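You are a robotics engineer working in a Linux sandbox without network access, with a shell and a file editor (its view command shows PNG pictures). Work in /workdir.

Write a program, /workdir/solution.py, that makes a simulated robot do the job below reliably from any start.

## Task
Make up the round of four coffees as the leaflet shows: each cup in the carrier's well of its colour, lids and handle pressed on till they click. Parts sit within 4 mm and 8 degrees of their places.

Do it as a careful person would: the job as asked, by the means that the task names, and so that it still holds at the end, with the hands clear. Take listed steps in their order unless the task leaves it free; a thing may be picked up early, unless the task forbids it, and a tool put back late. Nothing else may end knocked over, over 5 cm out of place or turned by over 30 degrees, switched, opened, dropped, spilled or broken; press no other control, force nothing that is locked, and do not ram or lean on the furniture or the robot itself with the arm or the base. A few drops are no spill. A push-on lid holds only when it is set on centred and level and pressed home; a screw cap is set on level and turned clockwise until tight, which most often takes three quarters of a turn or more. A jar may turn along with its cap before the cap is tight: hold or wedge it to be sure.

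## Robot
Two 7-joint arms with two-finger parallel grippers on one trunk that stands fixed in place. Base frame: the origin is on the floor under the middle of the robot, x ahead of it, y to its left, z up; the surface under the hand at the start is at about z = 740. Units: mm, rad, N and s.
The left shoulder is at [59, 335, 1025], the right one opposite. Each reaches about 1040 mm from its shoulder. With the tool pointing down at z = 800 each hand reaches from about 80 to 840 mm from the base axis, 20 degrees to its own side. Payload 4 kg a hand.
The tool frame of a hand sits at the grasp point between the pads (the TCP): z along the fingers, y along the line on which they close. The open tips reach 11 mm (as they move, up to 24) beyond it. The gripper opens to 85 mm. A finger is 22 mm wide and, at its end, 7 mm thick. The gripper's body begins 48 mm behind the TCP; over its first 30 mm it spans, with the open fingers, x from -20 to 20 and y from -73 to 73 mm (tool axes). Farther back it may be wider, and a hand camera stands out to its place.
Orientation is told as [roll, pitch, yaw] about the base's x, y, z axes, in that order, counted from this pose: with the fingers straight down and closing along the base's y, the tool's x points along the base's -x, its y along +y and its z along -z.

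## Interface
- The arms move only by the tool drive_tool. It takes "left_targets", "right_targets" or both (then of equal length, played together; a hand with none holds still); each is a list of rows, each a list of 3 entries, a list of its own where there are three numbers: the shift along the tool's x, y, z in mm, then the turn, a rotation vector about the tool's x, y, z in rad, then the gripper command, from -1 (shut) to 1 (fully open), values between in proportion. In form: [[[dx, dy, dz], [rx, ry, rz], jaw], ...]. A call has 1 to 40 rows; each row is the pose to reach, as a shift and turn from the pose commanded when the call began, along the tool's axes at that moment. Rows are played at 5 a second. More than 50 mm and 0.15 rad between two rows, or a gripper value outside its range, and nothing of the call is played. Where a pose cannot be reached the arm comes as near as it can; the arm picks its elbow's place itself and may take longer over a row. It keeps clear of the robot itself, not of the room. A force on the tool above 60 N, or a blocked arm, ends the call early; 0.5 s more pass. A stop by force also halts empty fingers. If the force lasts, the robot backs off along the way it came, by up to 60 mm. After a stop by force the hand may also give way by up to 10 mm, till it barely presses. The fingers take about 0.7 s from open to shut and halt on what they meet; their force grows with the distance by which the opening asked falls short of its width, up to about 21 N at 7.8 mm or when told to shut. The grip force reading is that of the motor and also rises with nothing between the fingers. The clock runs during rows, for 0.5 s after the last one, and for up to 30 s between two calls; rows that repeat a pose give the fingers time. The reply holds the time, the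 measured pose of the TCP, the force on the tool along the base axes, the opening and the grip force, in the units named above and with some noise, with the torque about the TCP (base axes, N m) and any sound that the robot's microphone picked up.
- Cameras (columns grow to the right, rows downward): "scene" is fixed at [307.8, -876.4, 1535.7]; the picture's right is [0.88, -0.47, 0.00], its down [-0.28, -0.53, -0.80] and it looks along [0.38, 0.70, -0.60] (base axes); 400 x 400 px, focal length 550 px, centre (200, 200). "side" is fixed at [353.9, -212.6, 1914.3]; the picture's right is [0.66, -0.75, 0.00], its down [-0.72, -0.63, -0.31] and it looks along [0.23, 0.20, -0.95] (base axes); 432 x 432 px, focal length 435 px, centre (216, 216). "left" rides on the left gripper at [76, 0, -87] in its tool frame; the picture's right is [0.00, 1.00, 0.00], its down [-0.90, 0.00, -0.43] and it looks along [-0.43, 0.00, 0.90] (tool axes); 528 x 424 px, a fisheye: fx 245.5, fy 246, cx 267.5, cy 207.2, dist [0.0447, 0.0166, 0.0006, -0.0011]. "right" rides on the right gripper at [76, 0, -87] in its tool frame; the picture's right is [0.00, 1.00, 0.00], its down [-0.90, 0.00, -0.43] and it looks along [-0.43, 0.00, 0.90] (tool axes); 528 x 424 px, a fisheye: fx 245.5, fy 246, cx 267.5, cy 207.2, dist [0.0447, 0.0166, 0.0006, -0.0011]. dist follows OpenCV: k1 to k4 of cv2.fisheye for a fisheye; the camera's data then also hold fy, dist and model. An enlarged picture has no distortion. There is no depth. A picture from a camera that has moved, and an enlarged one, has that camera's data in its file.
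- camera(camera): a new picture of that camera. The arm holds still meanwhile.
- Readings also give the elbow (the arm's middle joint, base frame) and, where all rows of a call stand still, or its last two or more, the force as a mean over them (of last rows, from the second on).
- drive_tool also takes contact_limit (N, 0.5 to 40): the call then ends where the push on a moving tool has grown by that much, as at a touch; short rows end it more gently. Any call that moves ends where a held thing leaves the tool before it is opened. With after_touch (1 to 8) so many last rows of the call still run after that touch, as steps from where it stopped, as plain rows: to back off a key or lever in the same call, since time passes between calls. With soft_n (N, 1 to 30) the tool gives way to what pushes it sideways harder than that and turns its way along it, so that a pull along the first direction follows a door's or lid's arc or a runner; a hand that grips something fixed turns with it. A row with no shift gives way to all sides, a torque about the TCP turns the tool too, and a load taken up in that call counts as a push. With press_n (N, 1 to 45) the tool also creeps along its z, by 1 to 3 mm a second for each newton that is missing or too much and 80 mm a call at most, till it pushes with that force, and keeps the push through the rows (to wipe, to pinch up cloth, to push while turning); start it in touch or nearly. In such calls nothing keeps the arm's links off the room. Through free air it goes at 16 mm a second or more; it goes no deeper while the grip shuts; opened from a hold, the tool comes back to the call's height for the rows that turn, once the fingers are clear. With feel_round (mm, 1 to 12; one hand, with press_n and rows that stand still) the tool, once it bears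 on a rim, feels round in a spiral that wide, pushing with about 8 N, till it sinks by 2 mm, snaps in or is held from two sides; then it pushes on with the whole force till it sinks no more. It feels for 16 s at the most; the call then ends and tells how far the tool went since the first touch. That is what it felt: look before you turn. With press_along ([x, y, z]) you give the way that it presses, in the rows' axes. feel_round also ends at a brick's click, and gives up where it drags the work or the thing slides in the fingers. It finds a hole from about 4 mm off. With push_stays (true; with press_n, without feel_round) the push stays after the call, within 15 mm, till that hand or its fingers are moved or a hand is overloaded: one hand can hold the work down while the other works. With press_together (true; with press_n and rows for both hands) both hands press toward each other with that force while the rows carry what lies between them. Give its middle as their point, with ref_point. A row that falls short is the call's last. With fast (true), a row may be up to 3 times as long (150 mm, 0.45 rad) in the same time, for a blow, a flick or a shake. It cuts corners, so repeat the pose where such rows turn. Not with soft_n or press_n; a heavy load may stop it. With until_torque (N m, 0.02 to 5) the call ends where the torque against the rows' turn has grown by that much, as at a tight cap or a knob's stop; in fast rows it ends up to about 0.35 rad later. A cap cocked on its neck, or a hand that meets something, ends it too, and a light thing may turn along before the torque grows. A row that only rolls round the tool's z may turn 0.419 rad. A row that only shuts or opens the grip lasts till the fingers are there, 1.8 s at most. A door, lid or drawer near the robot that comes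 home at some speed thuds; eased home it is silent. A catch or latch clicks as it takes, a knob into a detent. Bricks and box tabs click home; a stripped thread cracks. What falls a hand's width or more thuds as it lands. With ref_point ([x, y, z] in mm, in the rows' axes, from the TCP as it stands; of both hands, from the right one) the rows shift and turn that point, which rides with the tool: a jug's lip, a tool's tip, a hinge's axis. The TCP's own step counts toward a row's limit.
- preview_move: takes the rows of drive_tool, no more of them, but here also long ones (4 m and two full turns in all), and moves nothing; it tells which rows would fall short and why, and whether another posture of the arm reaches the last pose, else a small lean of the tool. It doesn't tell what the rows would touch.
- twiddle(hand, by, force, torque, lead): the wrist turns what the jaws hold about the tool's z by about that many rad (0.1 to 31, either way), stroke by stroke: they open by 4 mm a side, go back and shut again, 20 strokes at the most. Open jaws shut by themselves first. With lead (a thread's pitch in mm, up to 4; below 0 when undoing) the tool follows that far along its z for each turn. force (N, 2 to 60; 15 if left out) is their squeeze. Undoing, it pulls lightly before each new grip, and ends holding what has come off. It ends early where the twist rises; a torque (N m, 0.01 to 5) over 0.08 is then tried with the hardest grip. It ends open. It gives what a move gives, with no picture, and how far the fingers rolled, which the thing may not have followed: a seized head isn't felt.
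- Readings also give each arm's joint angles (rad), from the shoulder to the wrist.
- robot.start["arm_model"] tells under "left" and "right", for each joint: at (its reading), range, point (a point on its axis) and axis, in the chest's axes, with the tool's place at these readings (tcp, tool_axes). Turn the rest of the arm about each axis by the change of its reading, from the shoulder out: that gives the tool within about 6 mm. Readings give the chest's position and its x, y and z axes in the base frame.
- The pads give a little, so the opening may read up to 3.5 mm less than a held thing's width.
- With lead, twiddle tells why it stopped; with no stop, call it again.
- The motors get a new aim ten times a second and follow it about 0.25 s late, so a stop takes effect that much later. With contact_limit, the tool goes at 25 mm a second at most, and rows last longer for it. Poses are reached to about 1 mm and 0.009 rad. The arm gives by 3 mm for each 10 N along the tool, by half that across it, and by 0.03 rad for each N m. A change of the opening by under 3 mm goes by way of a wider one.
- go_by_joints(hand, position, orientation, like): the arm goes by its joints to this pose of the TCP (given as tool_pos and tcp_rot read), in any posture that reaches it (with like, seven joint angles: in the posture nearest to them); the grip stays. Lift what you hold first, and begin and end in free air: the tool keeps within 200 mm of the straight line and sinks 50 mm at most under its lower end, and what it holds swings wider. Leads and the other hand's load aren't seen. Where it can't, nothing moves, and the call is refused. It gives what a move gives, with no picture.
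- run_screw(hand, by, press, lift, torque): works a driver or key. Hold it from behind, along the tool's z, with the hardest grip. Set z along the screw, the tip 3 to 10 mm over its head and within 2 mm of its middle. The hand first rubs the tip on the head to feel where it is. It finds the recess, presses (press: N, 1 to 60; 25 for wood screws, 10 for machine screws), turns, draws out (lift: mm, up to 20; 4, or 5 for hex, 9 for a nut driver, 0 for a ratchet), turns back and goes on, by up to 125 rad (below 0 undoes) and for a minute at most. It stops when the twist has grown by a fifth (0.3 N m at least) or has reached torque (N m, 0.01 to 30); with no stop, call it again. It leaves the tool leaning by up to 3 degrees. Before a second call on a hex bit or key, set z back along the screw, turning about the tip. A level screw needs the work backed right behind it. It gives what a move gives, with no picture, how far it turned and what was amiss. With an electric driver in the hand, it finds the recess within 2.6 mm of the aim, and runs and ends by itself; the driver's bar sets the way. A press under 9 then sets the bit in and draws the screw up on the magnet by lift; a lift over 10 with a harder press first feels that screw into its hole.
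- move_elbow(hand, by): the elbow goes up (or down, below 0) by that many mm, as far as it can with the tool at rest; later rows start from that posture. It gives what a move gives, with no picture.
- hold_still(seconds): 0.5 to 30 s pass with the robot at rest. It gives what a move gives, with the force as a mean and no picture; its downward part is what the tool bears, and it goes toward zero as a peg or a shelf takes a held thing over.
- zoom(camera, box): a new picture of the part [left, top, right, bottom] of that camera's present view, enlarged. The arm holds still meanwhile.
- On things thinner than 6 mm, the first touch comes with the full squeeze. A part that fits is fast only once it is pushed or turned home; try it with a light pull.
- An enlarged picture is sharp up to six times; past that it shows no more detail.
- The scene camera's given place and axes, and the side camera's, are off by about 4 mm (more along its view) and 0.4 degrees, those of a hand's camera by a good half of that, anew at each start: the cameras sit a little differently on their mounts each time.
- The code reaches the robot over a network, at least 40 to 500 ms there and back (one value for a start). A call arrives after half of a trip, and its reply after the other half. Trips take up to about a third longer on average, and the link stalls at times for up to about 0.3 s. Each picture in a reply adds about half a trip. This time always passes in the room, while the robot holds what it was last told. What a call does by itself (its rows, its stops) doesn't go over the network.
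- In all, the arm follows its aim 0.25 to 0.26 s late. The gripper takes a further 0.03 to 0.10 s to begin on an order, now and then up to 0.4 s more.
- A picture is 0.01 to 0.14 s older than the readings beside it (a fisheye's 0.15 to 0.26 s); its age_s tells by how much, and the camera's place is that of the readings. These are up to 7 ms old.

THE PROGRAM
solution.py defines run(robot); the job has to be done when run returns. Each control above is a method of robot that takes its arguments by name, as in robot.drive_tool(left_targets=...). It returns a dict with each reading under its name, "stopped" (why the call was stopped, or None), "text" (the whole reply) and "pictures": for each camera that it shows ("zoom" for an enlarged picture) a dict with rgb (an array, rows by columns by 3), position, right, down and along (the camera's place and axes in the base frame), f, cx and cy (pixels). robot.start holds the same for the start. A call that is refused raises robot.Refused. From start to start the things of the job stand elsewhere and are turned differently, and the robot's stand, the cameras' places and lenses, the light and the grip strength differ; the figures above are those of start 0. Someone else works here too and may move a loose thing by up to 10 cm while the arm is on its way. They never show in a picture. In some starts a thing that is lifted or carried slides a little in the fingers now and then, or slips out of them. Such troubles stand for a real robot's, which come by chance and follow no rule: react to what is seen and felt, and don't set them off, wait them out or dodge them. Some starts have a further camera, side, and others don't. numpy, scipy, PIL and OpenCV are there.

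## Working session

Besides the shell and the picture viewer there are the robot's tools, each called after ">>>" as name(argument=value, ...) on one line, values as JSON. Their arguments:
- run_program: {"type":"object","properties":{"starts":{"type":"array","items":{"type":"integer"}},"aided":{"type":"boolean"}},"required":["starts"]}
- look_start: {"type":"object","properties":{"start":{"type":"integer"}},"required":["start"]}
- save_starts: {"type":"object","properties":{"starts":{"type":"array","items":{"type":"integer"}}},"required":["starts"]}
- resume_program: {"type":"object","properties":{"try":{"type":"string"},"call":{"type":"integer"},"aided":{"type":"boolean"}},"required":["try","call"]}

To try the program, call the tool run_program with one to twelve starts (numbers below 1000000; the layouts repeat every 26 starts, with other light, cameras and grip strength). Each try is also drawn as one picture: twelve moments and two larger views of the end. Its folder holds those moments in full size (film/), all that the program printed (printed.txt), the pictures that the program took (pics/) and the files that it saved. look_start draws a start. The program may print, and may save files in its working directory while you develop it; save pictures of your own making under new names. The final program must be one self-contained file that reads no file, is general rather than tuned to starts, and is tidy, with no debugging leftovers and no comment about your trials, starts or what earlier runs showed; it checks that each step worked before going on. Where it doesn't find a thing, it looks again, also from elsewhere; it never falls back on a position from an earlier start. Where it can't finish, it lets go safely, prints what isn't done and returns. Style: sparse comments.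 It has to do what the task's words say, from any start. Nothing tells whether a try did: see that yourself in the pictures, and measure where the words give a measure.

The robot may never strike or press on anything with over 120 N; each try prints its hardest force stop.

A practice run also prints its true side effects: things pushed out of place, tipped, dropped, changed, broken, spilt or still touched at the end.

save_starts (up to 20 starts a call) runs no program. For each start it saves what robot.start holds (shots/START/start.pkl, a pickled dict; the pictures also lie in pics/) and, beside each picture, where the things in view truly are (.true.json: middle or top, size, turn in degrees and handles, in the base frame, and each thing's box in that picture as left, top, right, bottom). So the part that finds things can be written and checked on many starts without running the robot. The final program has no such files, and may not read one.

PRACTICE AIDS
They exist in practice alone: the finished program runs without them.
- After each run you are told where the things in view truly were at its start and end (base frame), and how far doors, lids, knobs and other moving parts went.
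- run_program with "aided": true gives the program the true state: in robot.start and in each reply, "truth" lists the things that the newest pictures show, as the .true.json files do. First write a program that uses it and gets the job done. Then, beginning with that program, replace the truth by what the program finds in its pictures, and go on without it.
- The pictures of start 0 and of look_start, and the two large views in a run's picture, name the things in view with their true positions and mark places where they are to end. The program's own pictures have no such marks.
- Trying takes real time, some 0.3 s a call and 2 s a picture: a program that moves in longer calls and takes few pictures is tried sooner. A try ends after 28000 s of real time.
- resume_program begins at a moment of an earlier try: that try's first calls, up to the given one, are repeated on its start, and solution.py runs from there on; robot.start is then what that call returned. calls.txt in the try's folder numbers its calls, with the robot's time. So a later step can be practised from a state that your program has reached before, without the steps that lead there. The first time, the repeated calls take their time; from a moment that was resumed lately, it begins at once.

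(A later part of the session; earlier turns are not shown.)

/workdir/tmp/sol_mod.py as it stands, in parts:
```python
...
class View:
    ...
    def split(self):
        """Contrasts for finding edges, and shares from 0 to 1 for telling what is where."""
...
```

>>> run_program(starts=[91,92,93,94,95,96,97,98,99,100,101,104])

```text
start 91: the program ran to its end; ended at 615 s after 380 calls; force stops 0; side effects: none; picture: runs/060_start91/film.png
truly, at the start (base frame, mm): cup carrier middle [696.0, -132.0, 755.0], turned -94.0 degrees; red espresso cup middle [561.0, 315.0, 767.0], turned 39.0 degrees; green espresso cup middle [475.0, 96.0, 767.0], turned 24.0 degrees; blue espresso cup middle [659.0, 242.0, 785.0], turned -6.0 degrees; yellow espresso cup middle [599.0, 90.0, 785.0], turned 98.0 degrees; espresso lid middle [624.0, -324.0, 748.0], turned -3.0 degrees; espresso lid middle [539.0, -108.0, 748.0], turned -177.0 degrees; espresso lid middle [750.0, -312.0, 748.0], turned 35.0 degrees; espresso lid middle [736.0, -484.0, 748.0], turned -163.0 degrees; carrier handle middle [412.0, -199.0, 748.0], turned 28.0 degrees
truly, at the end (base frame, mm): cup carrier middle [695.0, -132.0, 755.0], turned -94.0 degrees; red espresso cup middle [745.0, -89.0, 774.0], turned -13.0 degrees; green espresso cup middle [738.0, -181.0, 774.0], turned -9.0 degrees; blue espresso cup middle [652.0, -84.0, 774.0], turned -34.0 degrees; yellow espresso cup middle [646.0, -174.0, 774.0], turned 73.0 degrees; espresso lid middle [738.0, -181.0, 803.0], turned -5.0 degrees; espresso lid middle [745.0, -89.0, 803.0], turned 171.0 degrees; espresso lid middle [646.0, -174.0, 803.0], turned 45.0 degrees; espresso lid middle [652.0, -84.0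, 803.0], turned -130.0 degrees; carrier handle middle [695.0, -132.0, 811.0], turned 87.0 degrees
The round is made up.

start 92: the program ran to its end; ended at 632 s after 440 calls; force stops 0; side effects: none; picture: runs/060_start92/film.png
truly, at the start (base frame, mm): cup carrier middle [446.0, -59.0, 755.0], turned -105.0 degrees; red espresso cup middle [573.0, 123.0, 785.0], turned 51.0 degrees; green espresso cup middle [719.0, -47.0, 767.0], turned 141.0 degrees; blue espresso cup middle [754.0, 259.0, 767.0], turned -157.0 degrees; yellow espresso cup middle [533.0, 318.0, 767.0], turned 78.0 degrees; espresso lid middle [603.0, -108.0, 748.0], turned -34.0 degrees; espresso lid middle [680.0, -318.0, 748.0], turned 97.0 degrees; espresso lid middle [865.0, -392.0, 748.0], turned 96.0 degrees; espresso lid middle [574.0, -490.0, 748.0], turned -28.0 degrees; carrier handle middle [444.0, -280.0, 748.0], turned 9.0 degrees
truly, at the end (base frame, mm): cup carrier middle [445.0, -60.0, 755.0], turned -105.0 degrees; red espresso cup middle [500.0, -27.0, 774.0], turned 26.0 degrees; green espresso cup middle [476.0, -116.0, 774.0], turned 122.0 degrees; blue espresso cup middle [411.0, -4.0, 774.0], turned 158.0 degrees; yellow espresso cup middle [389.0, -93.0, 774.0], turned 30.0 degrees; espresso lid middle [411.0, -4.0, 803.0], turned -11.0 degrees; espresso lid middle [500.0, -27.0, 803.0], turned 131.0 degrees; espresso lid middle [389.0, -93.0, 803.0], turned -162.0 degrees; espresso lid middle [476.0, -116.0, 803.0], turned 18.0 degrees; carrier handle middle [445.0, -60.0, 811.0], turned 75.0 degrees
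Trying again: the lid is not where it was.
The round is made up.

start 93: the program ran to its end; ended at 634 s after 414 calls; force stops 0; side effects: none; picture: runs/060_start93/film.png
truly, at the start (base frame, mm): cup carrier middle [637.0, -31.0, 755.0], turned 5.0 degrees; red espresso cup middle [750.0, 309.0, 767.0], turned 87.0 degrees; green espresso cup middle [534.0, 248.0, 785.0], turned -112.0 degrees; blue espresso cup middle [488.0, -136.0, 783.0], turned 146.0 degrees; yellow espresso cup middle [760.0, 202.0, 767.0], turned 52.0 degrees; espresso lid middle [749.0, -459.0, 748.0], turned 108.0 degrees; espresso lid middle [655.0, -322.0, 748.0], turned -82.0 degrees; espresso lid middle [483.0, -114.0, 748.0], turned -99.0 degrees; espresso lid middle [596.0, -412.0, 748.0], turned -116.0 degrees; carrier handle middle [446.0, -257.0, 748.0], turned -22.0 degrees
truly, at the end (base frame, mm): cup carrier middle [637.0, -31.0, 755.0], turned 5.0 degrees; red espresso cup middle [587.0, 12.0, 774.0], turned 54.0 degrees; green espresso cup middle [680.0, 19.0, 774.0], turned -123.0 degrees; blue espresso cup middle [596.0, -80.0, 774.0], turned 154.0 degrees; yellow espresso cup middle [687.0, -73.0, 774.0], turned 34.0 degrees; espresso lid middle [587.0, 12.0, 803.0], turned 152.0 degrees; espresso lid middle [596.0, -80.0, 803.0], turned -60.0 degrees; espresso lid middle [680.0, 19.0, 803.0], turned -77.0 degrees; espresso lid middle [687.0, -73.0, 803.0], turned -79.0 degrees; carrier handle middle [637.0, -31.0, 811.0], turned 5.0 degrees
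The round is made up.

start 94: the program ran to its end; ended at 666 s after 383 calls; force stops 0; side effects: none; picture: runs/060_start94/film.png
truly, at the start (base frame, mm): cup carrier middle [632.0, 2.0, 755.0], turned 2.0 degrees; red espresso cup middle [468.0, 133.0, 767.0], turned 168.0 degrees; green espresso cup middle [768.0, 195.0, 767.0], turned 92.0 degrees; blue espresso cup middle [571.0, 292.0, 785.0], turned 139.0 degrees; yellow espresso cup middle [457.0, 261.0, 767.0], turned 17.0 degrees; espresso lid middle [460.0, -80.0, 748.0], turned -22.0 degrees; espresso lid middle [640.0, -362.0, 748.0], turned -175.0 degrees; espresso lid middle [756.0, -315.0, 748.0], turned 114.0 degrees; espresso lid middle [530.0, -368.0, 748.0], turned 106.0 degrees; carrier handle middle [651.0, -173.0, 748.0], turned 19.0 degrees
truly, at the end (base frame, mm): cup carrier middle [631.0, 2.0, 755.0], turned 2.0 degrees; red espresso cup middle [583.0, 48.0, 774.0], turned 163.0 degrees; green espresso cup middle [676.0, 50.0, 774.0], turned 80.0 degrees; blue espresso cup middle [587.0, -45.0, 774.0], turned 109.0 degrees; yellow espresso cup middle [677.0, -43.0, 774.0], turned -19.0 degrees; espresso lid middle [676.0, 50.0, 803.0], turned 1.0 degrees; espresso lid middle [587.0, -45.0, 803.0], turned -140.0 degrees; espresso lid middle [583.0, 48.0, 803.0], turned 147.0 degrees; espresso lid middle [677.0, -43.0, 803.0], turned 139.0 degrees; carrier handle middle [631.0, 2.0, 811.0], turned 2.0 degrees; ring burr middle [525.0, -825.0, 751.0], turned -90.0 degrees
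The round is made up.

start 95: the program ran to its end; ended at 611 s after 420 calls; force stops 0; side effects: none; picture: runs/060_start95/film.png
truly, at the start (base frame, mm): cup carrier middle [486.0, 55.0, 755.0], turned 109.0 degrees; red espresso cup middle [744.0, 174.0, 767.0], turned 171.0 degrees; green espresso cup middle [533.0, 415.0, 785.0], turned 11.0 degrees; blue espresso cup middle [640.0, 208.0, 769.0], turned -11.0 degrees; yellow espresso cup middle [596.0, 309.0, 785.0], turned 171.0 degrees; espresso lid middle [697.0, 191.0, 748.0], turned -15.0 degrees; espresso lid middle [824.0, -223.0, 748.0], turned 106.0 degrees; espresso lid middle [720.0, 97.0, 748.0], turned -99.0 degrees; espresso lid middle [713.0, 2.0, 748.0], turned -145.0 degrees; carrier handle middle [582.0, -140.0, 748.0], turned -36.0 degrees
truly, at the end (base frame, mm): cup carrier middle [486.0, 56.0, 755.0], turned 109.0 degrees; red espresso cup middle [457.0, -3.0, 774.0], turned 147.0 degrees; green espresso cup middle [427.0, 85.0, 774.0], turned -33.0 degrees; blue espresso cup middle [544.0, 26.0, 774.0], turned -34.0 degrees; yellow espresso cup middle [514.0, 115.0, 774.0], turned 145.0 degrees; espresso lid middle [427.0, 85.0, 803.0], turned -37.0 degrees; espresso lid middle [514.0, 115.0, 803.0], turned 140.0 degrees; espresso lid middle [544.0, 26.0, 803.0], turned -105.0 degrees; espresso lid middle [457.0, -3.0, 803.0], turned -143.0 degrees; carrier handle middle [486.0, 56.0, 811.0], turned 109.0 degrees; ring burr middle [525.0, -775.0, 751.0], turned -90.0 degrees
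The round is made up.

start 96: the program ran to its end; ended at 546 s after 392 calls; force stops 0; side effects: none; picture: runs/060_start96/film.png
truly, at the start (base frame, mm): cup carrier middle [642.0, -19.0, 755.0], turned -33.0 degrees; red espresso cup middle [652.0, 210.0, 785.0], turned 22.0 degrees; green espresso cup middle [767.0, 245.0, 767.0], turned -25.0 degrees; blue espresso cup middle [561.0, 222.0, 785.0], turned 124.0 degrees; yellow espresso cup middle [476.0, 114.0, 767.0], turned -167.0 degrees; espresso lid middle [749.0, -418.0, 748.0], turned -73.0 degrees; espresso lid middle [724.0, -222.0, 748.0], turned 81.0 degrees; espresso lid middle [554.0, -224.0, 748.0], turned 153.0 degrees; espresso lid middle [546.0, -384.0, 748.0], turned 107.0 degrees; carrier handle middle [415.0, -168.0, 748.0], turned -3.0 degrees
truly, at the end (base frame, mm): cup carrier middle [641.0, -20.0, 755.0], turned -33.0 degrees; red espresso cup middle [627.0, 43.0, 774.0], turned 10.0 degrees; green espresso cup middle [706.0, -8.0, 774.0], turned -47.0 degrees; blue espresso cup middle [578.0, -33.0, 774.0], turned 102.0 degrees; yellow espresso cup middle [653.0, -83.0, 774.0], turned 172.0 degrees; espresso lid middle [578.0, -33.0, 803.0], turned -40.0 degrees; espresso lid middle [653.0, -83.0, 803.0], turned 94.0 degrees; espresso lid middle [706.0, -8.0, 803.0], turned 163.0 degrees; espresso lid middle [627.0, 43.0, 803.0], turned 141.0 degrees; carrier handle middle [641.0, -20.0, 811.0], turned -33.0 degrees
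The round is made up.

start 97: the program ran to its end; ended at 567 s after 385 calls; force stops 0; side effects: none; picture: runs/060_start97/film.png
truly, at the start (base frame, mm): cup carrier middle [495.0, 137.0, 755.0], turned 107.0 degrees; red espresso cup middle [734.0, 86.0, 767.0], turned -27.0 degrees; green espresso cup middle [575.0, 313.0, 785.0], turned 65.0 degrees; blue espresso cup middle [680.0, 353.0, 785.0], turned 73.0 degrees; yellow espresso cup middle [727.0, 178.0, 767.0], turned -106.0 degrees; espresso lid middle [640.0, -40.0, 748.0], turned -103.0 degrees; espresso lid middle [642.0, -194.0, 748.0], turned -85.0 degrees; espresso lid middle [743.0, -58.0, 748.0], turned -45.0 degrees; espresso lid middle [879.0, -189.0, 748.0], turned 176.0 degrees; carrier handle middle [525.0, -58.0, 748.0], turned -2.0 degrees
truly, at the end (base frame, mm): cup carrier middle [495.0, 137.0, 755.0], turned 107.0 degrees; red espresso cup middle [465.0, 80.0, 774.0], turned -39.0 degrees; green espresso cup middle [437.0, 167.0, 774.0], turned 44.0 degrees; blue espresso cup middle [554.0, 108.0, 774.0], turned 51.0 degrees; yellow espresso cup middle [525.0, 195.0, 774.0], turned -107.0 degrees; espresso lid middle [437.0, 167.0, 803.0], turned -80.0 degrees; espresso lid middle [465.0, 80.0, 803.0], turned -50.0 degrees; espresso lid middle [554.0, 108.0, 803.0], turned -22.0 degrees; espresso lid middle [525.0, 195.0, 803.0], turned -173.0 degrees; carrier handle middle [495.0, 137.0, 811.0], turned 107.0 degrees; ring burr middle [525.0, -725.0, 751.0], turned -90.0 degrees
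The round is made up.

start 98: the program ran to its end; ended at 570 s after 394 calls; force stops 0; side effects: none; picture: runs/060_start98/film.png
truly, at the start (base frame, mm): cup carrier middle [661.0, -25.0, 755.0], turned -174.0 degrees; red espresso cup middle [497.0, 81.0, 767.0], turned -75.0 degrees; green espresso cup middle [490.0, 3.0, 767.0], turned -176.0 degrees; blue espresso cup middle [493.0, 164.0, 767.0], turned 162.0 degrees; yellow espresso cup middle [655.0, 238.0, 785.0], turned 51.0 degrees; espresso lid middle [459.0, -158.0, 748.0], turned -128.0 degrees; espresso lid middle [626.0, -407.0, 748.0], turned -93.0 degrees; espresso lid middle [801.0, -24.0, 748.0], turned -83.0 degrees; espresso lid middle [732.0, -270.0, 748.0], turned 170.0 degrees; carrier handle middle [612.0, -239.0, 748.0], turned -7.0 degrees
truly, at the end (base frame, mm): cup carrier middle [662.0, -25.0, 755.0], turned -174.0 degrees; red espresso cup middle [713.0, -66.0, 774.0], turned -94.0 degrees; green espresso cup middle [622.0, -75.0, 774.0], turned 173.0 degrees; blue espresso cup middle [703.0, 25.0, 774.0], turned 136.0 degrees; yellow espresso cup middle [612.0, 17.0, 774.0], turned 29.0 degrees; espresso lid middle [703.0, 25.0, 803.0], turned -95.0 degrees; espresso lid middle [612.0, 17.0, 803.0], turned -56.0 degrees; espresso lid middle [713.0, -66.0, 803.0], turned -81.0 degrees; espresso lid middle [622.0, -75.0, 803.0], turned -167.0 degrees; carrier handle middle [662.0, -25.0, 811.0], turned 6.0 degrees
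The round is made up.

start 99: the program ran to its end; ended at 691 s after 384 calls; force stops 0; side effects: none; picture: runs/060_start99/film.png
truly, at the start (base frame, mm): cup carrier middle [651.0, -43.0, 755.0], turned 144.0 degrees; red espresso cup middle [588.0, 222.0, 785.0], turned -81.0 degrees; green espresso cup middle [460.0, 230.0, 767.0], turned 127.0 degrees; blue espresso cup middle [471.0, 132.0, 767.0], turned 80.0 degrees; yellow espresso cup middle [546.0, 357.0, 767.0], turned 133.0 degrees; espresso lid middle [461.0, -118.0, 748.0], turned 40.0 degrees; espresso lid middle [547.0, -385.0, 748.0], turned -145.0 degrees; espresso lid middle [798.0, -340.0, 748.0], turned 7.0 degrees; espresso lid middle [643.0, -332.0, 748.0], turned -119.0 degrees; carrier handle middle [536.0, -255.0, 748.0], turned -1.0 degrees
truly, at the end (base frame, mm): cup carrier middle [651.0, -43.0, 755.0], turned 144.0 degrees; red espresso cup middle [662.0, -106.0, 774.0], turned -96.0 degrees; green espresso cup middle [587.0, -52.0, 774.0], turned 103.0 degrees; blue espresso cup middle [716.0, -34.0, 774.0], turned 57.0 degrees; yellow espresso cup middle [643.0, 22.0, 774.0], turned 100.0 degrees; espresso lid middle [716.0, -34.0, 803.0], turned 41.0 degrees; espresso lid middle [643.0, 22.0, 803.0], turned -111.0 degrees; espresso lid middle [662.0, -106.0, 803.0], turned 27.0 degrees; espresso lid middle [587.0, -52.0, 803.0], turned -97.0 degrees; carrier handle middle [651.0, -43.0, 811.0], turned -37.0 degrees
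The round is made up.

start 100: the program ran to its end; ended at 520 s after 373 calls; force stops 0; side effects: none; picture: runs/060_start100/film.png
truly, at the start (base frame, mm): cup carrier middle [499.0, -57.0, 755.0], turned -79.0 degrees; red espresso cup middle [757.0, 202.0, 767.0], turned 147.0 degrees; green espresso cup middle [649.0, 33.0, 767.0], turned -3.0 degrees; blue espresso cup middle [592.0, 170.0, 785.0], turned -33.0 degrees; yellow espresso cup middle [571.0, 266.0, 785.0], turned 59.0 degrees; espresso lid middle [670.0, -124.0, 748.0], turned 106.0 degrees; espresso lid middle [443.0, -257.0, 748.0], turned -13.0 degrees; espresso lid middle [735.0, -220.0, 748.0], turned 106.0 degrees; espresso lid middle [672.0, -361.0, 748.0], turned 56.0 degrees; carrier handle middle [543.0, -312.0, 748.0], turned -6.0 degrees
truly, at the end (base frame, mm): cup carrier middle [498.0, -57.0, 755.0], turned -79.0 degrees; red espresso cup middle [536.0, -4.0, 774.0], turned 123.0 degrees; green espresso cup middle [551.0, -94.0, 774.0], turned -17.0 degrees; blue espresso cup middle [444.0, -19.0, 774.0], turned -56.0 degrees; yellow espresso cup middle [462.0, -110.0, 774.0], turned 19.0 degrees; espresso lid middle [444.0, -19.0, 803.0], turned 128.0 degrees; espresso lid middle [551.0, -94.0, 803.0], turned -2.0 degrees; espresso lid middle [536.0, -4.0, 803.0], turned 134.0 degrees; espresso lid middle [462.0, -110.0, 803.0], turned 90.0 degrees; carrier handle middle [498.0, -57.0, 811.0], turned 101.0 degrees
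The round is made up.

start 101: the program ran to its end; ended at 629 s after 470 calls; force stops 0; side effects: none; picture: runs/060_start101/film.png
truly, at the start (base frame, mm): cup carrier middle [585.0, -26.0, 755.0], turned -72.0 degrees; red espresso cup middle [658.0, 237.0, 785.0], turned 157.0 degrees; green espresso cup middle [602.0, 351.0, 767.0], turned 41.0 degrees; blue espresso cup middle [799.0, 267.0, 767.0], turned 138.0 degrees; yellow espresso cup middle [510.0, 183.0, 767.0], turned 33.0 degrees; espresso lid middle [762.0, -21.0, 748.0], turned 167.0 degrees; espresso lid middle [770.0, -374.0, 748.0], turned -112.0 degrees; espresso lid middle [635.0, -420.0, 748.0], turned 175.0 degrees; espresso lid middle [770.0, -282.0, 748.0], turned 123.0 degrees; carrier handle middle [569.0, -289.0, 748.0], turned -28.0 degrees
truly, at the end (base frame, mm): cup carrier middle [585.0, -26.0, 755.0], turned -72.0 degrees; red espresso cup middle [615.0, 32.0, 774.0], turned 134.0 degrees; green espresso cup middle [642.0, -56.0, 774.0], turned 7.0 degrees; blue espresso cup middle [526.0, 3.0, 774.0], turned 111.0 degrees; yellow espresso cup middle [554.0, -84.0, 774.0], turned 11.0 degrees; espresso lid middle [554.0, -84.0, 803.0], turned 155.0 degrees; espresso lid middle [615.0, 32.0, 803.0], turned -78.0 degrees; espresso lid middle [526.0, 3.0, 803.0], turned -142.0 degrees; espresso lid middle [642.0, -56.0, 803.0], turned 146.0 degrees; carrier handle middle [585.0, -26.0, 811.0], turned 108.0 degrees
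Trying again: the handle did not go into its place.
The round is made up.

start 104: the program ran to its end; ended at 538 s after 407 calls; force stops 0; side effects: none; picture: runs/060_start104/film.png
truly, at the start (base frame, mm): cup carrier middle [672.0, 1.0, 755.0], turned -91.0 degrees; red espresso cup middle [800.0, 215.0, 767.0], turned -83.0 degrees; green espresso cup middle [601.0, 141.0, 767.0], turned -72.0 degrees; blue espresso cup middle [501.0, 34.0, 767.0], turned 42.0 degrees; yellow espresso cup middle [635.0, 320.0, 785.0], turned 62.0 degrees; espresso lid middle [772.0, -179.0, 748.0], turned -179.0 degrees; espresso lid middle [638.0, -220.0, 748.0], turned -32.0 degrees; espresso lid middle [748.0, -403.0, 748.0], turned -131.0 degrees; espresso lid middle [915.0, -268.0, 748.0], turned 106.0 degrees; carrier handle middle [488.0, -196.0, 748.0], turned 17.0 degrees
truly, at the end (base frame, mm): cup carrier middle [672.0, 0.0, 755.0], turned -91.0 degrees; red espresso cup middle [718.0, 45.0, 774.0], turned -96.0 degrees; green espresso cup middle [717.0, -48.0, 774.0], turned -83.0 degrees; blue espresso cup middle [627.0, 49.0, 774.0], turned 30.0 degrees; yellow espresso cup middle [626.0, -45.0, 774.0], turned 29.0 degrees; espresso lid middle [627.0, 49.0, 803.0], turned -157.0 degrees; espresso lid middle [717.0, -48.0, 803.0], turned -21.0 degrees; espresso lid middle [626.0, -45.0, 803.0], turned -97.0 degrees; espresso lid middle [718.0, 45.0, 803.0], turned 151.0 degrees; carrier handle middle [672.0, 0.0, 811.0], turned 89.0 degrees; ring burr middle [575.0, -825.0, 751.0], turned -90.0 degrees
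Trying again: the green cup is not where it was.
The round is made up.
```

```bash
cd /workdir && ls runs/060_start101 runs/060_start101/film | head -30; python3 - <<'EOF'
import cv2,glob,numpy as np
ims=[]
for p in sorted(glob.glob('runs/060_start*/film.png'),key=lambda p:int(p.split('start')[1].split('/')[0])):
    im=cv2.imread(p); t=im[400:600,1020:1220]; t=cv2.resize(t,(320,320),interpolation=cv2.INTER_CUBIC)
    f=sorted(glob.glob(p.replace('film.png','film/*.png')))
    if f: t=cv2.resize(cv2.imread(f[-1]),(320,320),interpolation=cv2.INTER_AREA)
    cv2.putText(t,p.split('/')[1],(4,16),0,.5,(255,255,255),1); ims.append(t)
cv2.imwrite('tmp/a.png',np.vstack([np.hstack(ims[i:i+4]) for i in (0,4,8)]))
EOF
```

```text
runs/060_start101:
calls.txt
film
film.png
pics
printed.txt
solution.py

runs/060_start101/film:
00_0s.png
01_26s.png
02_60s.png
03_85s.png
04_110s.png
05_144s.png
06_206s.png
07_257s.png
08_321s.png
09_400s.png
10_547s.png
11_629s.png
```

View /workdir/tmp/a.png

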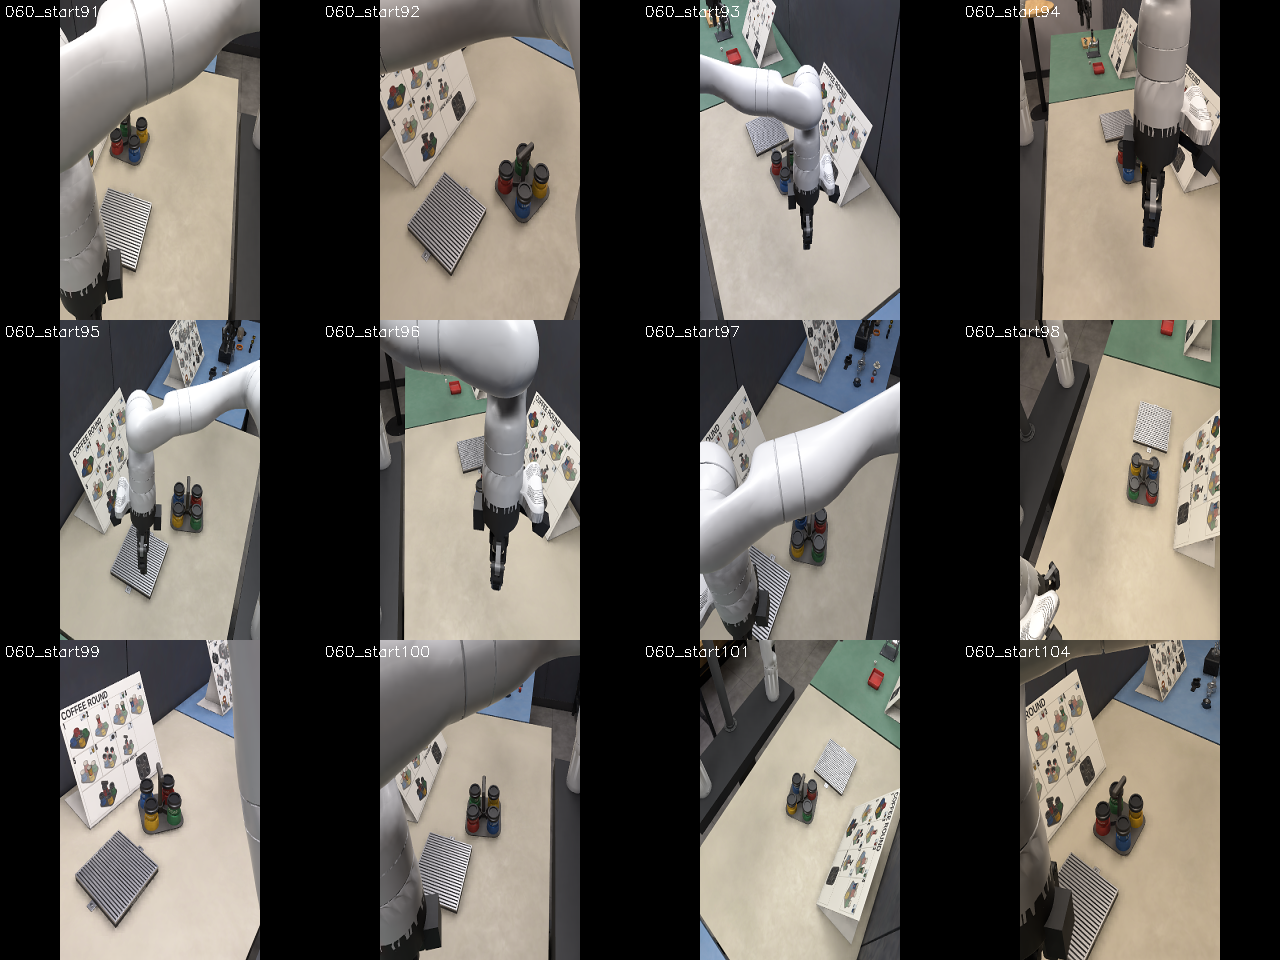

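```bash
cd /workdir && cmp solution.py bak/solution_060.py && echo same && wc solution.py && ls | head -80
```

```text
same
 1625  8727 77719 solution.py
bak
build.sh
dev
mont.py
pics
runs
shots
solution.py
start0
tmp
tr.sh
trace.txt
```

>>> run_program(starts=[105,106,107,108,109,110,111,112,113,114,115,116])

```text
start 105: the program ran to its end; ended at 760 s after 612 calls; force stops 0; side effects: none; picture: runs/061_start105/film.png
truly, at the start (base frame, mm): cup carrier middle [647.0, -42.0, 755.0], turned -70.0 degrees; red espresso cup middle [583.0, 150.0, 785.0], turned 171.0 degrees; green espresso cup middle [474.0, 59.0, 767.0], turned -165.0 degrees; blue espresso cup middle [481.0, 229.0, 767.0], turned -135.0 degrees; yellow espresso cup middle [600.0, 272.0, 785.0], turned -166.0 degrees; espresso lid middle [488.0, -341.0, 748.0], turned -77.0 degrees; espresso lid middle [735.0, -299.0, 748.0], turned -17.0 degrees; espresso lid middle [613.0, -252.0, 748.0], turned -139.0 degrees; espresso lid middle [869.0, -304.0, 748.0], turned 164.0 degrees; carrier handle middle [440.0, -136.0, 748.0], turned 38.0 degrees
truly, at the end (base frame, mm): cup carrier middle [647.0, -42.0, 755.0], turned -70.0 degrees; red espresso cup middle [673.0, 18.0, 774.0], turned 157.0 degrees; green espresso cup middle [706.0, -68.0, 774.0], turned 173.0 degrees; blue espresso cup middle [587.0, -15.0, 774.0], turned -153.0 degrees; yellow espresso cup middle [620.0, -102.0, 774.0], turned 168.0 degrees; espresso lid middle [673.0, 18.0, 803.0], turned -46.0 degrees; espresso lid middle [620.0, -102.0, 803.0], turned -1.0 degrees; espresso lid middle [587.0, -15.0, 803.0], turned -111.0 degrees; espresso lid middle [706.0, -68.0, 803.0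], turned -173.0 degrees; carrier handle middle [616.0, -61.0, 772.0], turned -99.0 degrees
Trying again: the handle did not go into its place.
Trying again: the handle did not go into its place.
Trying again: the fingers missed the handle.
Trying again: the fingers missed the handle.
Trying again: the fingers missed the handle.
Trying again: the fingers missed the handle.
Trying again: the fingers missed the handle.
Trying again: the fingers missed the handle.
Trying again: the fingers missed the handle.
Trying again: the fingers missed the handle.
Giving up: the fingers missed the handle.
Not done: the handle is not pressed home.

start 106: the program ran to its end; ended at 566 s after 371 calls; force stops 0; side effects: none; picture: runs/061_start106/film.png
truly, at the start (base frame, mm): cup carrier middle [598.0, 7.0, 755.0], turned -90.0 degrees; red espresso cup middle [479.0, 148.0, 767.0], turned -17.0 degrees; green espresso cup middle [744.0, 101.0, 767.0], turned 105.0 degrees; blue espresso cup middle [437.0, 16.0, 767.0], turned -154.0 degrees; yellow espresso cup middle [506.0, 399.0, 767.0], turned 178.0 degrees; espresso lid middle [788.0, -326.0, 748.0], turned 104.0 degrees; espresso lid middle [530.0, -361.0, 748.0], turned -1.0 degrees; espresso lid middle [741.0, -131.0, 748.0], turned 175.0 degrees; espresso lid middle [613.0, -188.0, 748.0], turned 141.0 degrees; carrier handle middle [445.0, -182.0, 748.0], turned -22.0 degrees
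truly, at the end (base frame, mm): cup carrier middle [597.0, 7.0, 755.0], turned -90.0 degrees; red espresso cup middle [642.0, 53.0, 774.0], turned -26.0 degrees; green espresso cup middle [644.0, -38.0, 774.0], turned 95.0 degrees; blue espresso cup middle [550.0, 53.0, 774.0], turned -147.0 degrees; yellow espresso cup middle [551.0, -40.0, 774.0], turned 129.0 degrees; espresso lid middle [642.0, 53.0, 803.0], turned 138.0 degrees; espresso lid middle [550.0, 53.0, 803.0], turned 42.0 degrees; espresso lid middle [551.0, -40.0, 803.0], turned -167.0 degrees; espresso lid middle [644.0, -38.0, 803.0], turned 154.0 degrees; carrier handle middle [597.0, 7.0, 811.0], turned 91.0 degrees; ring burr middle [525.0, -825.0, 751.0], turned -90.0 degrees
The round is made up.

start 107: the program ran to its end; ended at 543 s after 413 calls; force stops 0; side effects: none; picture: runs/061_start107/film.png
truly, at the start (base frame, mm): cup carrier middle [689.0, -89.0, 755.0], turned -96.0 degrees; red espresso cup middle [467.0, 206.0, 767.0], turned 43.0 degrees; green espresso cup middle [540.0, -83.0, 767.0], turned -67.0 degrees; blue espresso cup middle [487.0, 57.0, 767.0], turned -39.0 degrees; yellow espresso cup middle [740.0, 234.0, 767.0], turned -24.0 degrees; espresso lid middle [551.0, 13.0, 748.0], turned -6.0 degrees; espresso lid middle [702.0, -289.0, 748.0], turned -42.0 degrees; espresso lid middle [458.0, -132.0, 748.0], turned -114.0 degrees; espresso lid middle [675.0, -397.0, 748.0], turned -49.0 degrees; carrier handle middle [441.0, -281.0, 748.0], turned -12.0 degrees
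truly, at the end (base frame, mm): cup carrier middle [689.0, -89.0, 755.0], turned -96.0 degrees; red espresso cup middle [740.0, -49.0, 774.0], turned 10.0 degrees; green espresso cup middle [730.0, -139.0, 774.0], turned -81.0 degrees; blue espresso cup middle [649.0, -38.0, 774.0], turned -52.0 degrees; yellow espresso cup middle [638.0, -131.0, 774.0], turned -61.0 degrees; espresso lid middle [730.0, -139.0, 803.0], turned -31.0 degrees; espresso lid middle [638.0, -131.0, 803.0], turned -31.0 degrees; espresso lid middle [740.0, -49.0, 803.0], turned -47.0 degrees; espresso lid middle [649.0, -38.0, 803.0], turned -16.0 degrees; carrier handle middle [689.0, -89.0, 811.0], turned 84.0 degrees
The round is made up.

start 108: the program ran to its end; ended at 536 s after 400 calls; force stops 0; side effects: none; picture: runs/061_start108/film.png
truly, at the start (base frame, mm): cup carrier middle [631.0, -36.0, 755.0], turned -103.0 degrees; red espresso cup middle [453.0, 150.0, 767.0], turned 79.0 degrees; green espresso cup middle [765.0, 215.0, 767.0], turned 138.0 degrees; blue espresso cup middle [488.0, 280.0, 767.0], turned -31.0 degrees; yellow espresso cup middle [479.0, 66.0, 767.0], turned -97.0 degrees; espresso lid middle [414.0, -71.0, 748.0], turned 114.0 degrees; espresso lid middle [656.0, -202.0, 748.0], turned 109.0 degrees; espresso lid middle [720.0, -407.0, 748.0], turned 38.0 degrees; espresso lid middle [504.0, -463.0, 748.0], turned -141.0 degrees; carrier handle middle [489.0, -304.0, 748.0], turned -15.0 degrees
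truly, at the end (base frame, mm): cup carrier middle [631.0, -36.0, 755.0], turned -103.0 degrees; red espresso cup middle [685.0, 0.0, 774.0], turned 58.0 degrees; green espresso cup middle [665.0, -89.0, 774.0], turned 100.0 degrees; blue espresso cup middle [596.0, 18.0, 774.0], turned -52.0 degrees; yellow espresso cup middle [576.0, -71.0, 774.0], turned -95.0 degrees; espresso lid middle [685.0, 0.0, 803.0], turned 126.0 degrees; espresso lid middle [665.0, -89.0, 803.0], turned 121.0 degrees; espresso lid middle [576.0, -71.0, 803.0], turned 72.0 degrees; espresso lid middle [596.0, 18.0, 803.0], turned -96.0 degrees; carrier handle middle [631.0, -36.0, 811.0], turned 78.0 degrees
The round is made up.

start 109: the program ran to its end; ended at 650 s after 421 calls; force stops 0; side effects: none; picture: runs/061_start109/film.png
truly, at the start (base frame, mm): cup carrier middle [534.0, -95.0, 755.0], turned -14.0 degrees; red espresso cup middle [559.0, 178.0, 785.0], turned -157.0 degrees; green espresso cup middle [508.0, 312.0, 767.0], turned -155.0 degrees; blue espresso cup middle [656.0, 166.0, 785.0], turned 90.0 degrees; yellow espresso cup middle [666.0, 249.0, 785.0], turned -153.0 degrees; espresso lid middle [700.0, -189.0, 748.0], turned -19.0 degrees; espresso lid middle [627.0, -407.0, 748.0], turned 17.0 degrees; espresso lid middle [704.0, -29.0, 748.0], turned -162.0 degrees; espresso lid middle [634.0, -283.0, 748.0], turned 162.0 degrees; carrier handle middle [479.0, -315.0, 748.0], turned -22.0 degrees
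truly, at the end (base frame, mm): cup carrier middle [534.0, -95.0, 755.0], turned -14.0 degrees; red espresso cup middle [500.0, -40.0, 774.0], turned -167.0 degrees; green espresso cup middle [591.0, -61.0, 774.0], turned 177.0 degrees; blue espresso cup middle [478.0, -129.0, 774.0], turned 59.0 degrees; yellow espresso cup middle [568.0, -152.0, 774.0], turned 175.0 degrees; espresso lid middle [568.0, -152.0, 803.0], turned -14.0 degrees; espresso lid middle [478.0, -129.0, 803.0], turned 54.0 degrees; espresso lid middle [591.0, -61.0, 803.0], turned -158.0 degrees; espresso lid middle [500.0, -40.0, 803.0], turned -164.0 degrees; carrier handle middle [534.0, -95.0, 811.0], turned -13.0 degrees
Trying again: the lid has moved.
The round is made up.

start 110: the program ran to its end; ended at 517 s after 377 calls; force stops 0; side effects: none; picture: runs/061_start110/film.png
truly, at the start (base frame, mm): cup carrier middle [665.0, 10.0, 755.0], turned -90.0 degrees; red espresso cup middle [804.0, 66.0, 767.0], turned -132.0 degrees; green espresso cup middle [492.0, 121.0, 767.0], turned -56.0 degrees; blue espresso cup middle [545.0, 294.0, 767.0], turned 95.0 degrees; yellow espresso cup middle [646.0, 322.0, 785.0], turned 33.0 degrees; espresso lid middle [499.0, -36.0, 748.0], turned -73.0 degrees; espresso lid middle [509.0, -329.0, 748.0], turned 32.0 degrees; espresso lid middle [673.0, -207.0, 748.0], turned -9.0 degrees; espresso lid middle [934.0, -261.0, 748.0], turned -168.0 degrees; carrier handle middle [551.0, -184.0, 748.0], turned 13.0 degrees
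truly, at the end (base frame, mm): cup carrier middle [665.0, 10.0, 755.0], turned -90.0 degrees; red espresso cup middle [712.0, 57.0, 774.0], turned -112.0 degrees; green espresso cup middle [710.0, -36.0, 774.0], turned -80.0 degrees; blue espresso cup middle [619.0, 56.0, 774.0], turned 71.0 degrees; yellow espresso cup middle [618.0, -36.0, 774.0], turned -6.0 degrees; espresso lid middle [710.0, -36.0, 803.0], turned -72.0 degrees; espresso lid middle [619.0, 56.0, 803.0], turned 66.0 degrees; espresso lid middle [618.0, -36.0, 803.0], turned 2.0 degrees; espresso lid middle [712.0, 57.0, 803.0], turned -112.0 degrees; carrier handle middle [665.0, 10.0, 811.0], turned 90.0 degrees; ring burr middle [575.0, -825.0, 751.0], turned -90.0 degrees
The round is made up.

start 111: the program ran to its end; ended at 534 s after 390 calls; force stops 0; side effects: none; picture: runs/061_start111/film.png
truly, at the start (base frame, mm): cup carrier middle [623.0, -9.0, 755.0], turned -91.0 degrees; red espresso cup middle [616.0, 148.0, 785.0], turned -20.0 degrees; green espresso cup middle [616.0, 247.0, 785.0], turned 2.0 degrees; blue espresso cup middle [693.0, -181.0, 767.0], turned 176.0 degrees; yellow espresso cup middle [516.0, 220.0, 767.0], turned -148.0 degrees; espresso lid middle [599.0, -416.0, 748.0], turned 25.0 degrees; espresso lid middle [886.0, -335.0, 748.0], turned -171.0 degrees; espresso lid middle [645.0, -261.0, 748.0], turned 50.0 degrees; espresso lid middle [704.0, -356.0, 748.0], turned -55.0 degrees; carrier handle middle [508.0, -190.0, 748.0], turned -36.0 degrees
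truly, at the end (base frame, mm): cup carrier middle [623.0, -9.0, 755.0], turned -91.0 degrees; red espresso cup middle [669.0, 36.0, 774.0], turned -31.0 degrees; green espresso cup middle [668.0, -54.0, 774.0], turned -20.0 degrees; blue espresso cup middle [577.0, 37.0, 774.0], turned -159.0 degrees; yellow espresso cup middle [576.0, -55.0, 774.0], turned -170.0 degrees; espresso lid middle [668.0, -54.0, 803.0], turned 58.0 degrees; espresso lid middle [669.0, 36.0, 803.0], turned -171.0 degrees; espresso lid middle [576.0, -55.0, 803.0], turned 72.0 degrees; espresso lid middle [577.0, 37.0, 803.0], turned -20.0 degrees; carrier handle middle [623.0, -9.0, 811.0], turned 90.0 degrees
The round is made up.

start 112: the program ran to its end; ended at 621 s after 396 calls; force stops 0; side effects: none; picture: runs/061_start112/film.png
truly, at the start (base frame, mm): cup carrier middle [634.0, -56.0, 755.0], turned -89.0 degrees; red espresso cup middle [480.0, -99.0, 767.0], turned 88.0 degrees; green espresso cup middle [478.0, 50.0, 767.0], turned -4.0 degrees; blue espresso cup middle [685.0, 105.0, 767.0], turned 133.0 degrees; yellow espresso cup middle [548.0, 208.0, 785.0], turned -52.0 degrees; espresso lid middle [748.0, 98.0, 748.0], turned -167.0 degrees; espresso lid middle [803.0, -338.0, 748.0], turned -154.0 degrees; espresso lid middle [686.0, -201.0, 748.0], turned -133.0 degrees; espresso lid middle [603.0, -347.0, 748.0], turned 165.0 degrees; carrier handle middle [528.0, -226.0, 748.0], turned -8.0 degrees
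truly, at the end (base frame, mm): cup carrier middle [633.0, -56.0, 755.0], turned -88.0 degrees; red espresso cup middle [677.0, -9.0, 774.0], turned 78.0 degrees; green espresso cup middle [681.0, -101.0, 774.0], turned -29.0 degrees; blue espresso cup middle [587.0, -12.0, 774.0], turned 123.0 degrees; yellow espresso cup middle [588.0, -104.0, 774.0], turned -75.0 degrees; espresso lid middle [677.0, -9.0, 803.0], turned -178.0 degrees; espresso lid middle [588.0, -104.0, 803.0], turned -133.0 degrees; espresso lid middle [681.0, -101.0, 803.0], turned -121.0 degrees; espresso lid middle [587.0, -12.0, 803.0], turned -162.0 degrees; carrier handle middle [633.0, -56.0, 811.0], turned 91.0 degrees
Trying again: the left hand met something on its way down.
The round is made up.

start 113: the program ran to its end; ended at 309 s after 240 calls; force stops 0; side effects: none; picture: runs/061_start113/film.png
truly, at the start (base frame, mm): cup carrier middle [597.0, -109.0, 755.0], turned -91.0 degrees; red espresso cup middle [480.0, 28.0, 767.0], turned 118.0 degrees; green espresso cup middle [555.0, 239.0, 785.0], turned -13.0 degrees; blue espresso cup middle [671.0, 60.0, 767.0], turned -37.0 degrees; yellow espresso cup middle [700.0, 311.0, 767.0], turned -144.0 degrees; espresso lid middle [661.0, -453.0, 748.0], turned 65.0 degrees; espresso lid middle [461.0, -457.0, 748.0], turned -24.0 degrees; espresso lid middle [744.0, -96.0, 748.0], turned 10.0 degrees; espresso lid middle [722.0, -297.0, 748.0], turned -55.0 degrees; carrier handle middle [600.0, -316.0, 748.0], turned -4.0 degrees
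truly, at the end (base frame, mm): cup carrier middle [597.0, -109.0, 755.0], turned -91.0 degrees; red espresso cup middle [643.0, -64.0, 774.0], turned 116.0 degrees; green espresso cup middle [555.0, 239.0, 785.0], turned -13.0 degrees; blue espresso cup middle [671.0, 60.0, 767.0], turned -37.0 degrees; yellow espresso cup middle [700.0, 311.0, 767.0], turned -144.0 degrees; espresso lid middle [661.0, -453.0, 748.0], turned 65.0 degrees; espresso lid middle [461.0, -457.0, 748.0], turned -24.0 degrees; espresso lid middle [744.0, -96.0, 748.0], turned 10.0 degrees; espresso lid middle [722.0, -297.0, 748.0], turned -55.0 degrees; carrier handle middle [600.0, -316.0, 748.0], turned -4.0 degrees
Trying again: the green cup is not where it was.
Trying again: the green cup is not where it was.
Trying again: the green cup is not where it was.
Trying again: the green cup is not where it was.
Trying again: the green cup is not where it was.
Trying again: the green cup is not where it was.
Trying again: the green cup is not where it was.
Trying again: the green cup is not where it was.
Giving up: the green cup is not where it was.
Not done: the green cup is not in its well; the blue cup is not in its well; the yellow cup is not in its well; the red cup has no lid pressed on; the green cup has no lid pressed on; the blue cup has no lid pressed on; the yellow cup has no lid pressed on; the handle is not pressed home.

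start 114: the program ran to its end; ended at 529 s after 408 calls; force stops 0; side effects: none; picture: runs/061_start114/film.png
truly, at the start (base frame, mm): cup carrier middle [526.0, 40.0, 755.0], turned 98.0 degrees; red espresso cup middle [575.0, 185.0, 767.0], turned 88.0 degrees; green espresso cup middle [536.0, 404.0, 785.0], turned 177.0 degrees; blue espresso cup middle [450.0, 201.0, 767.0], turned 37.0 degrees; yellow espresso cup middle [628.0, 293.0, 785.0], turned 52.0 degrees; espresso lid middle [812.0, -294.0, 748.0], turned 3.0 degrees; espresso lid middle [671.0, -307.0, 748.0], turned -38.0 degrees; espresso lid middle [713.0, -14.0, 748.0], turned 71.0 degrees; espresso lid middle [671.0, -192.0, 748.0], turned 73.0 degrees; carrier handle middle [497.0, -155.0, 748.0], turned -5.0 degrees
truly, at the end (base frame, mm): cup carrier middle [526.0, 40.0, 755.0], turned 98.0 degrees; red espresso cup middle [486.0, -12.0, 774.0], turned 67.0 degrees; green espresso cup middle [472.0, 79.0, 774.0], turned 131.0 degrees; blue espresso cup middle [577.0, 1.0, 774.0], turned 28.0 degrees; yellow espresso cup middle [564.0, 91.0, 774.0], turned 25.0 degrees; espresso lid middle [564.0, 91.0, 803.0], turned 25.0 degrees; espresso lid middle [486.0, -12.0, 803.0], turned -3.0 degrees; espresso lid middle [472.0, 79.0, 803.0], turned 91.0 degrees; espresso lid middle [577.0, 1.0, 803.0], turned 95.0 degrees; carrier handle middle [526.0, 40.0, 811.0], turned 98.0 degrees; ring burr middle [525.0, -775.0, 751.0], turned -90.0 degrees
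Trying again: the green cup slipped out.
The round is made up.

start 115: the program ran to its end; ended at 514 s after 385 calls; force stops 0; side effects: none; picture: runs/061_start115/film.png
truly, at the start (base frame, mm): cup carrier middle [605.0, 7.0, 755.0], turned -153.0 degrees; red espresso cup middle [640.0, 200.0, 785.0], turned 104.0 degrees; green espresso cup middle [713.0, 339.0, 785.0], turned -50.0 degrees; blue espresso cup middle [566.0, 403.0, 767.0], turned 131.0 degrees; yellow espresso cup middle [530.0, 259.0, 767.0], turned -127.0 degrees; espresso lid middle [688.0, -159.0, 748.0], turned -173.0 degrees; espresso lid middle [760.0, -242.0, 748.0], turned 98.0 degrees; espresso lid middle [620.0, -377.0, 748.0], turned 30.0 degrees; espresso lid middle [856.0, -371.0, 748.0], turned 125.0 degrees; carrier handle middle [491.0, -197.0, 748.0], turned 24.0 degrees
truly, at the end (base frame, mm): cup carrier middle [605.0, 8.0, 755.0], turned -153.0 degrees; red espresso cup middle [668.0, -11.0, 774.0], turned 94.0 degrees; green espresso cup middle [585.0, -55.0, 774.0], turned -84.0 degrees; blue espresso cup middle [626.0, 70.0, 774.0], turned 98.0 degrees; yellow espresso cup middle [542.0, 28.0, 774.0], turned -153.0 degrees; espresso lid middle [542.0, 28.0, 803.0], turned -153.0 degrees; espresso lid middle [668.0, -11.0, 803.0], turned 120.0 degrees; espresso lid middle [585.0, -55.0, 803.0], turned 67.0 degrees; espresso lid middle [626.0, 70.0, 803.0], turned 159.0 degrees; carrier handle middle [605.0, 8.0, 811.0], turned 27.0 degrees; ring burr middle [575.0, -825.0, 751.0], turned -90.0 degrees
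The round is made up.

start 116: the program ran to its end; ended at 725 s after 457 calls; force stops 0; side effects: none; picture: runs/061_start116/film.png
truly, at the start (base frame, mm): cup carrier middle [414.0, -53.0, 755.0], turned -152.0 degrees; red espresso cup middle [666.0, 302.0, 785.0], turned 174.0 degrees; green espresso cup middle [764.0, 288.0, 767.0], turned -135.0 degrees; blue espresso cup middle [676.0, 221.0, 785.0], turned 122.0 degrees; yellow espresso cup middle [456.0, 149.0, 767.0], turned 98.0 degrees; espresso lid middle [652.0, -3.0, 748.0], turned -53.0 degrees; espresso lid middle [888.0, -313.0, 748.0], turned -74.0 degrees; espresso lid middle [533.0, -301.0, 748.0], turned 173.0 degrees; espresso lid middle [653.0, -404.0, 748.0], turned 93.0 degrees; carrier handle middle [662.0, -278.0, 748.0], turned 12.0 degrees
truly, at the end (base frame, mm): cup carrier middle [413.0, -53.0, 755.0], turned -153.0 degrees; red espresso cup middle [476.0, -72.0, 774.0], turned 128.0 degrees; green espresso cup middle [392.0, -115.0, 774.0], turned 157.0 degrees; blue espresso cup middle [433.0, 8.0, 774.0], turned 99.0 degrees; yellow espresso cup middle [352.0, -32.0, 774.0], turned 77.0 degrees; espresso lid middle [476.0, -72.0, 803.0], turned -53.0 degrees; espresso lid middle [433.0, 8.0, 803.0], turned -9.0 degrees; espresso lid middle [352.0, -32.0, 803.0], turned -151.0 degrees; espresso lid middle [392.0, -115.0, 803.0], turned 133.0 degrees; carrier handle middle [413.0, -53.0, 811.0], turned 27.0 degrees
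Trying again: the lid slipped out.
Trying again: the handle slipped out.
Trying again: the handle slipped out.
The round is made up.
```

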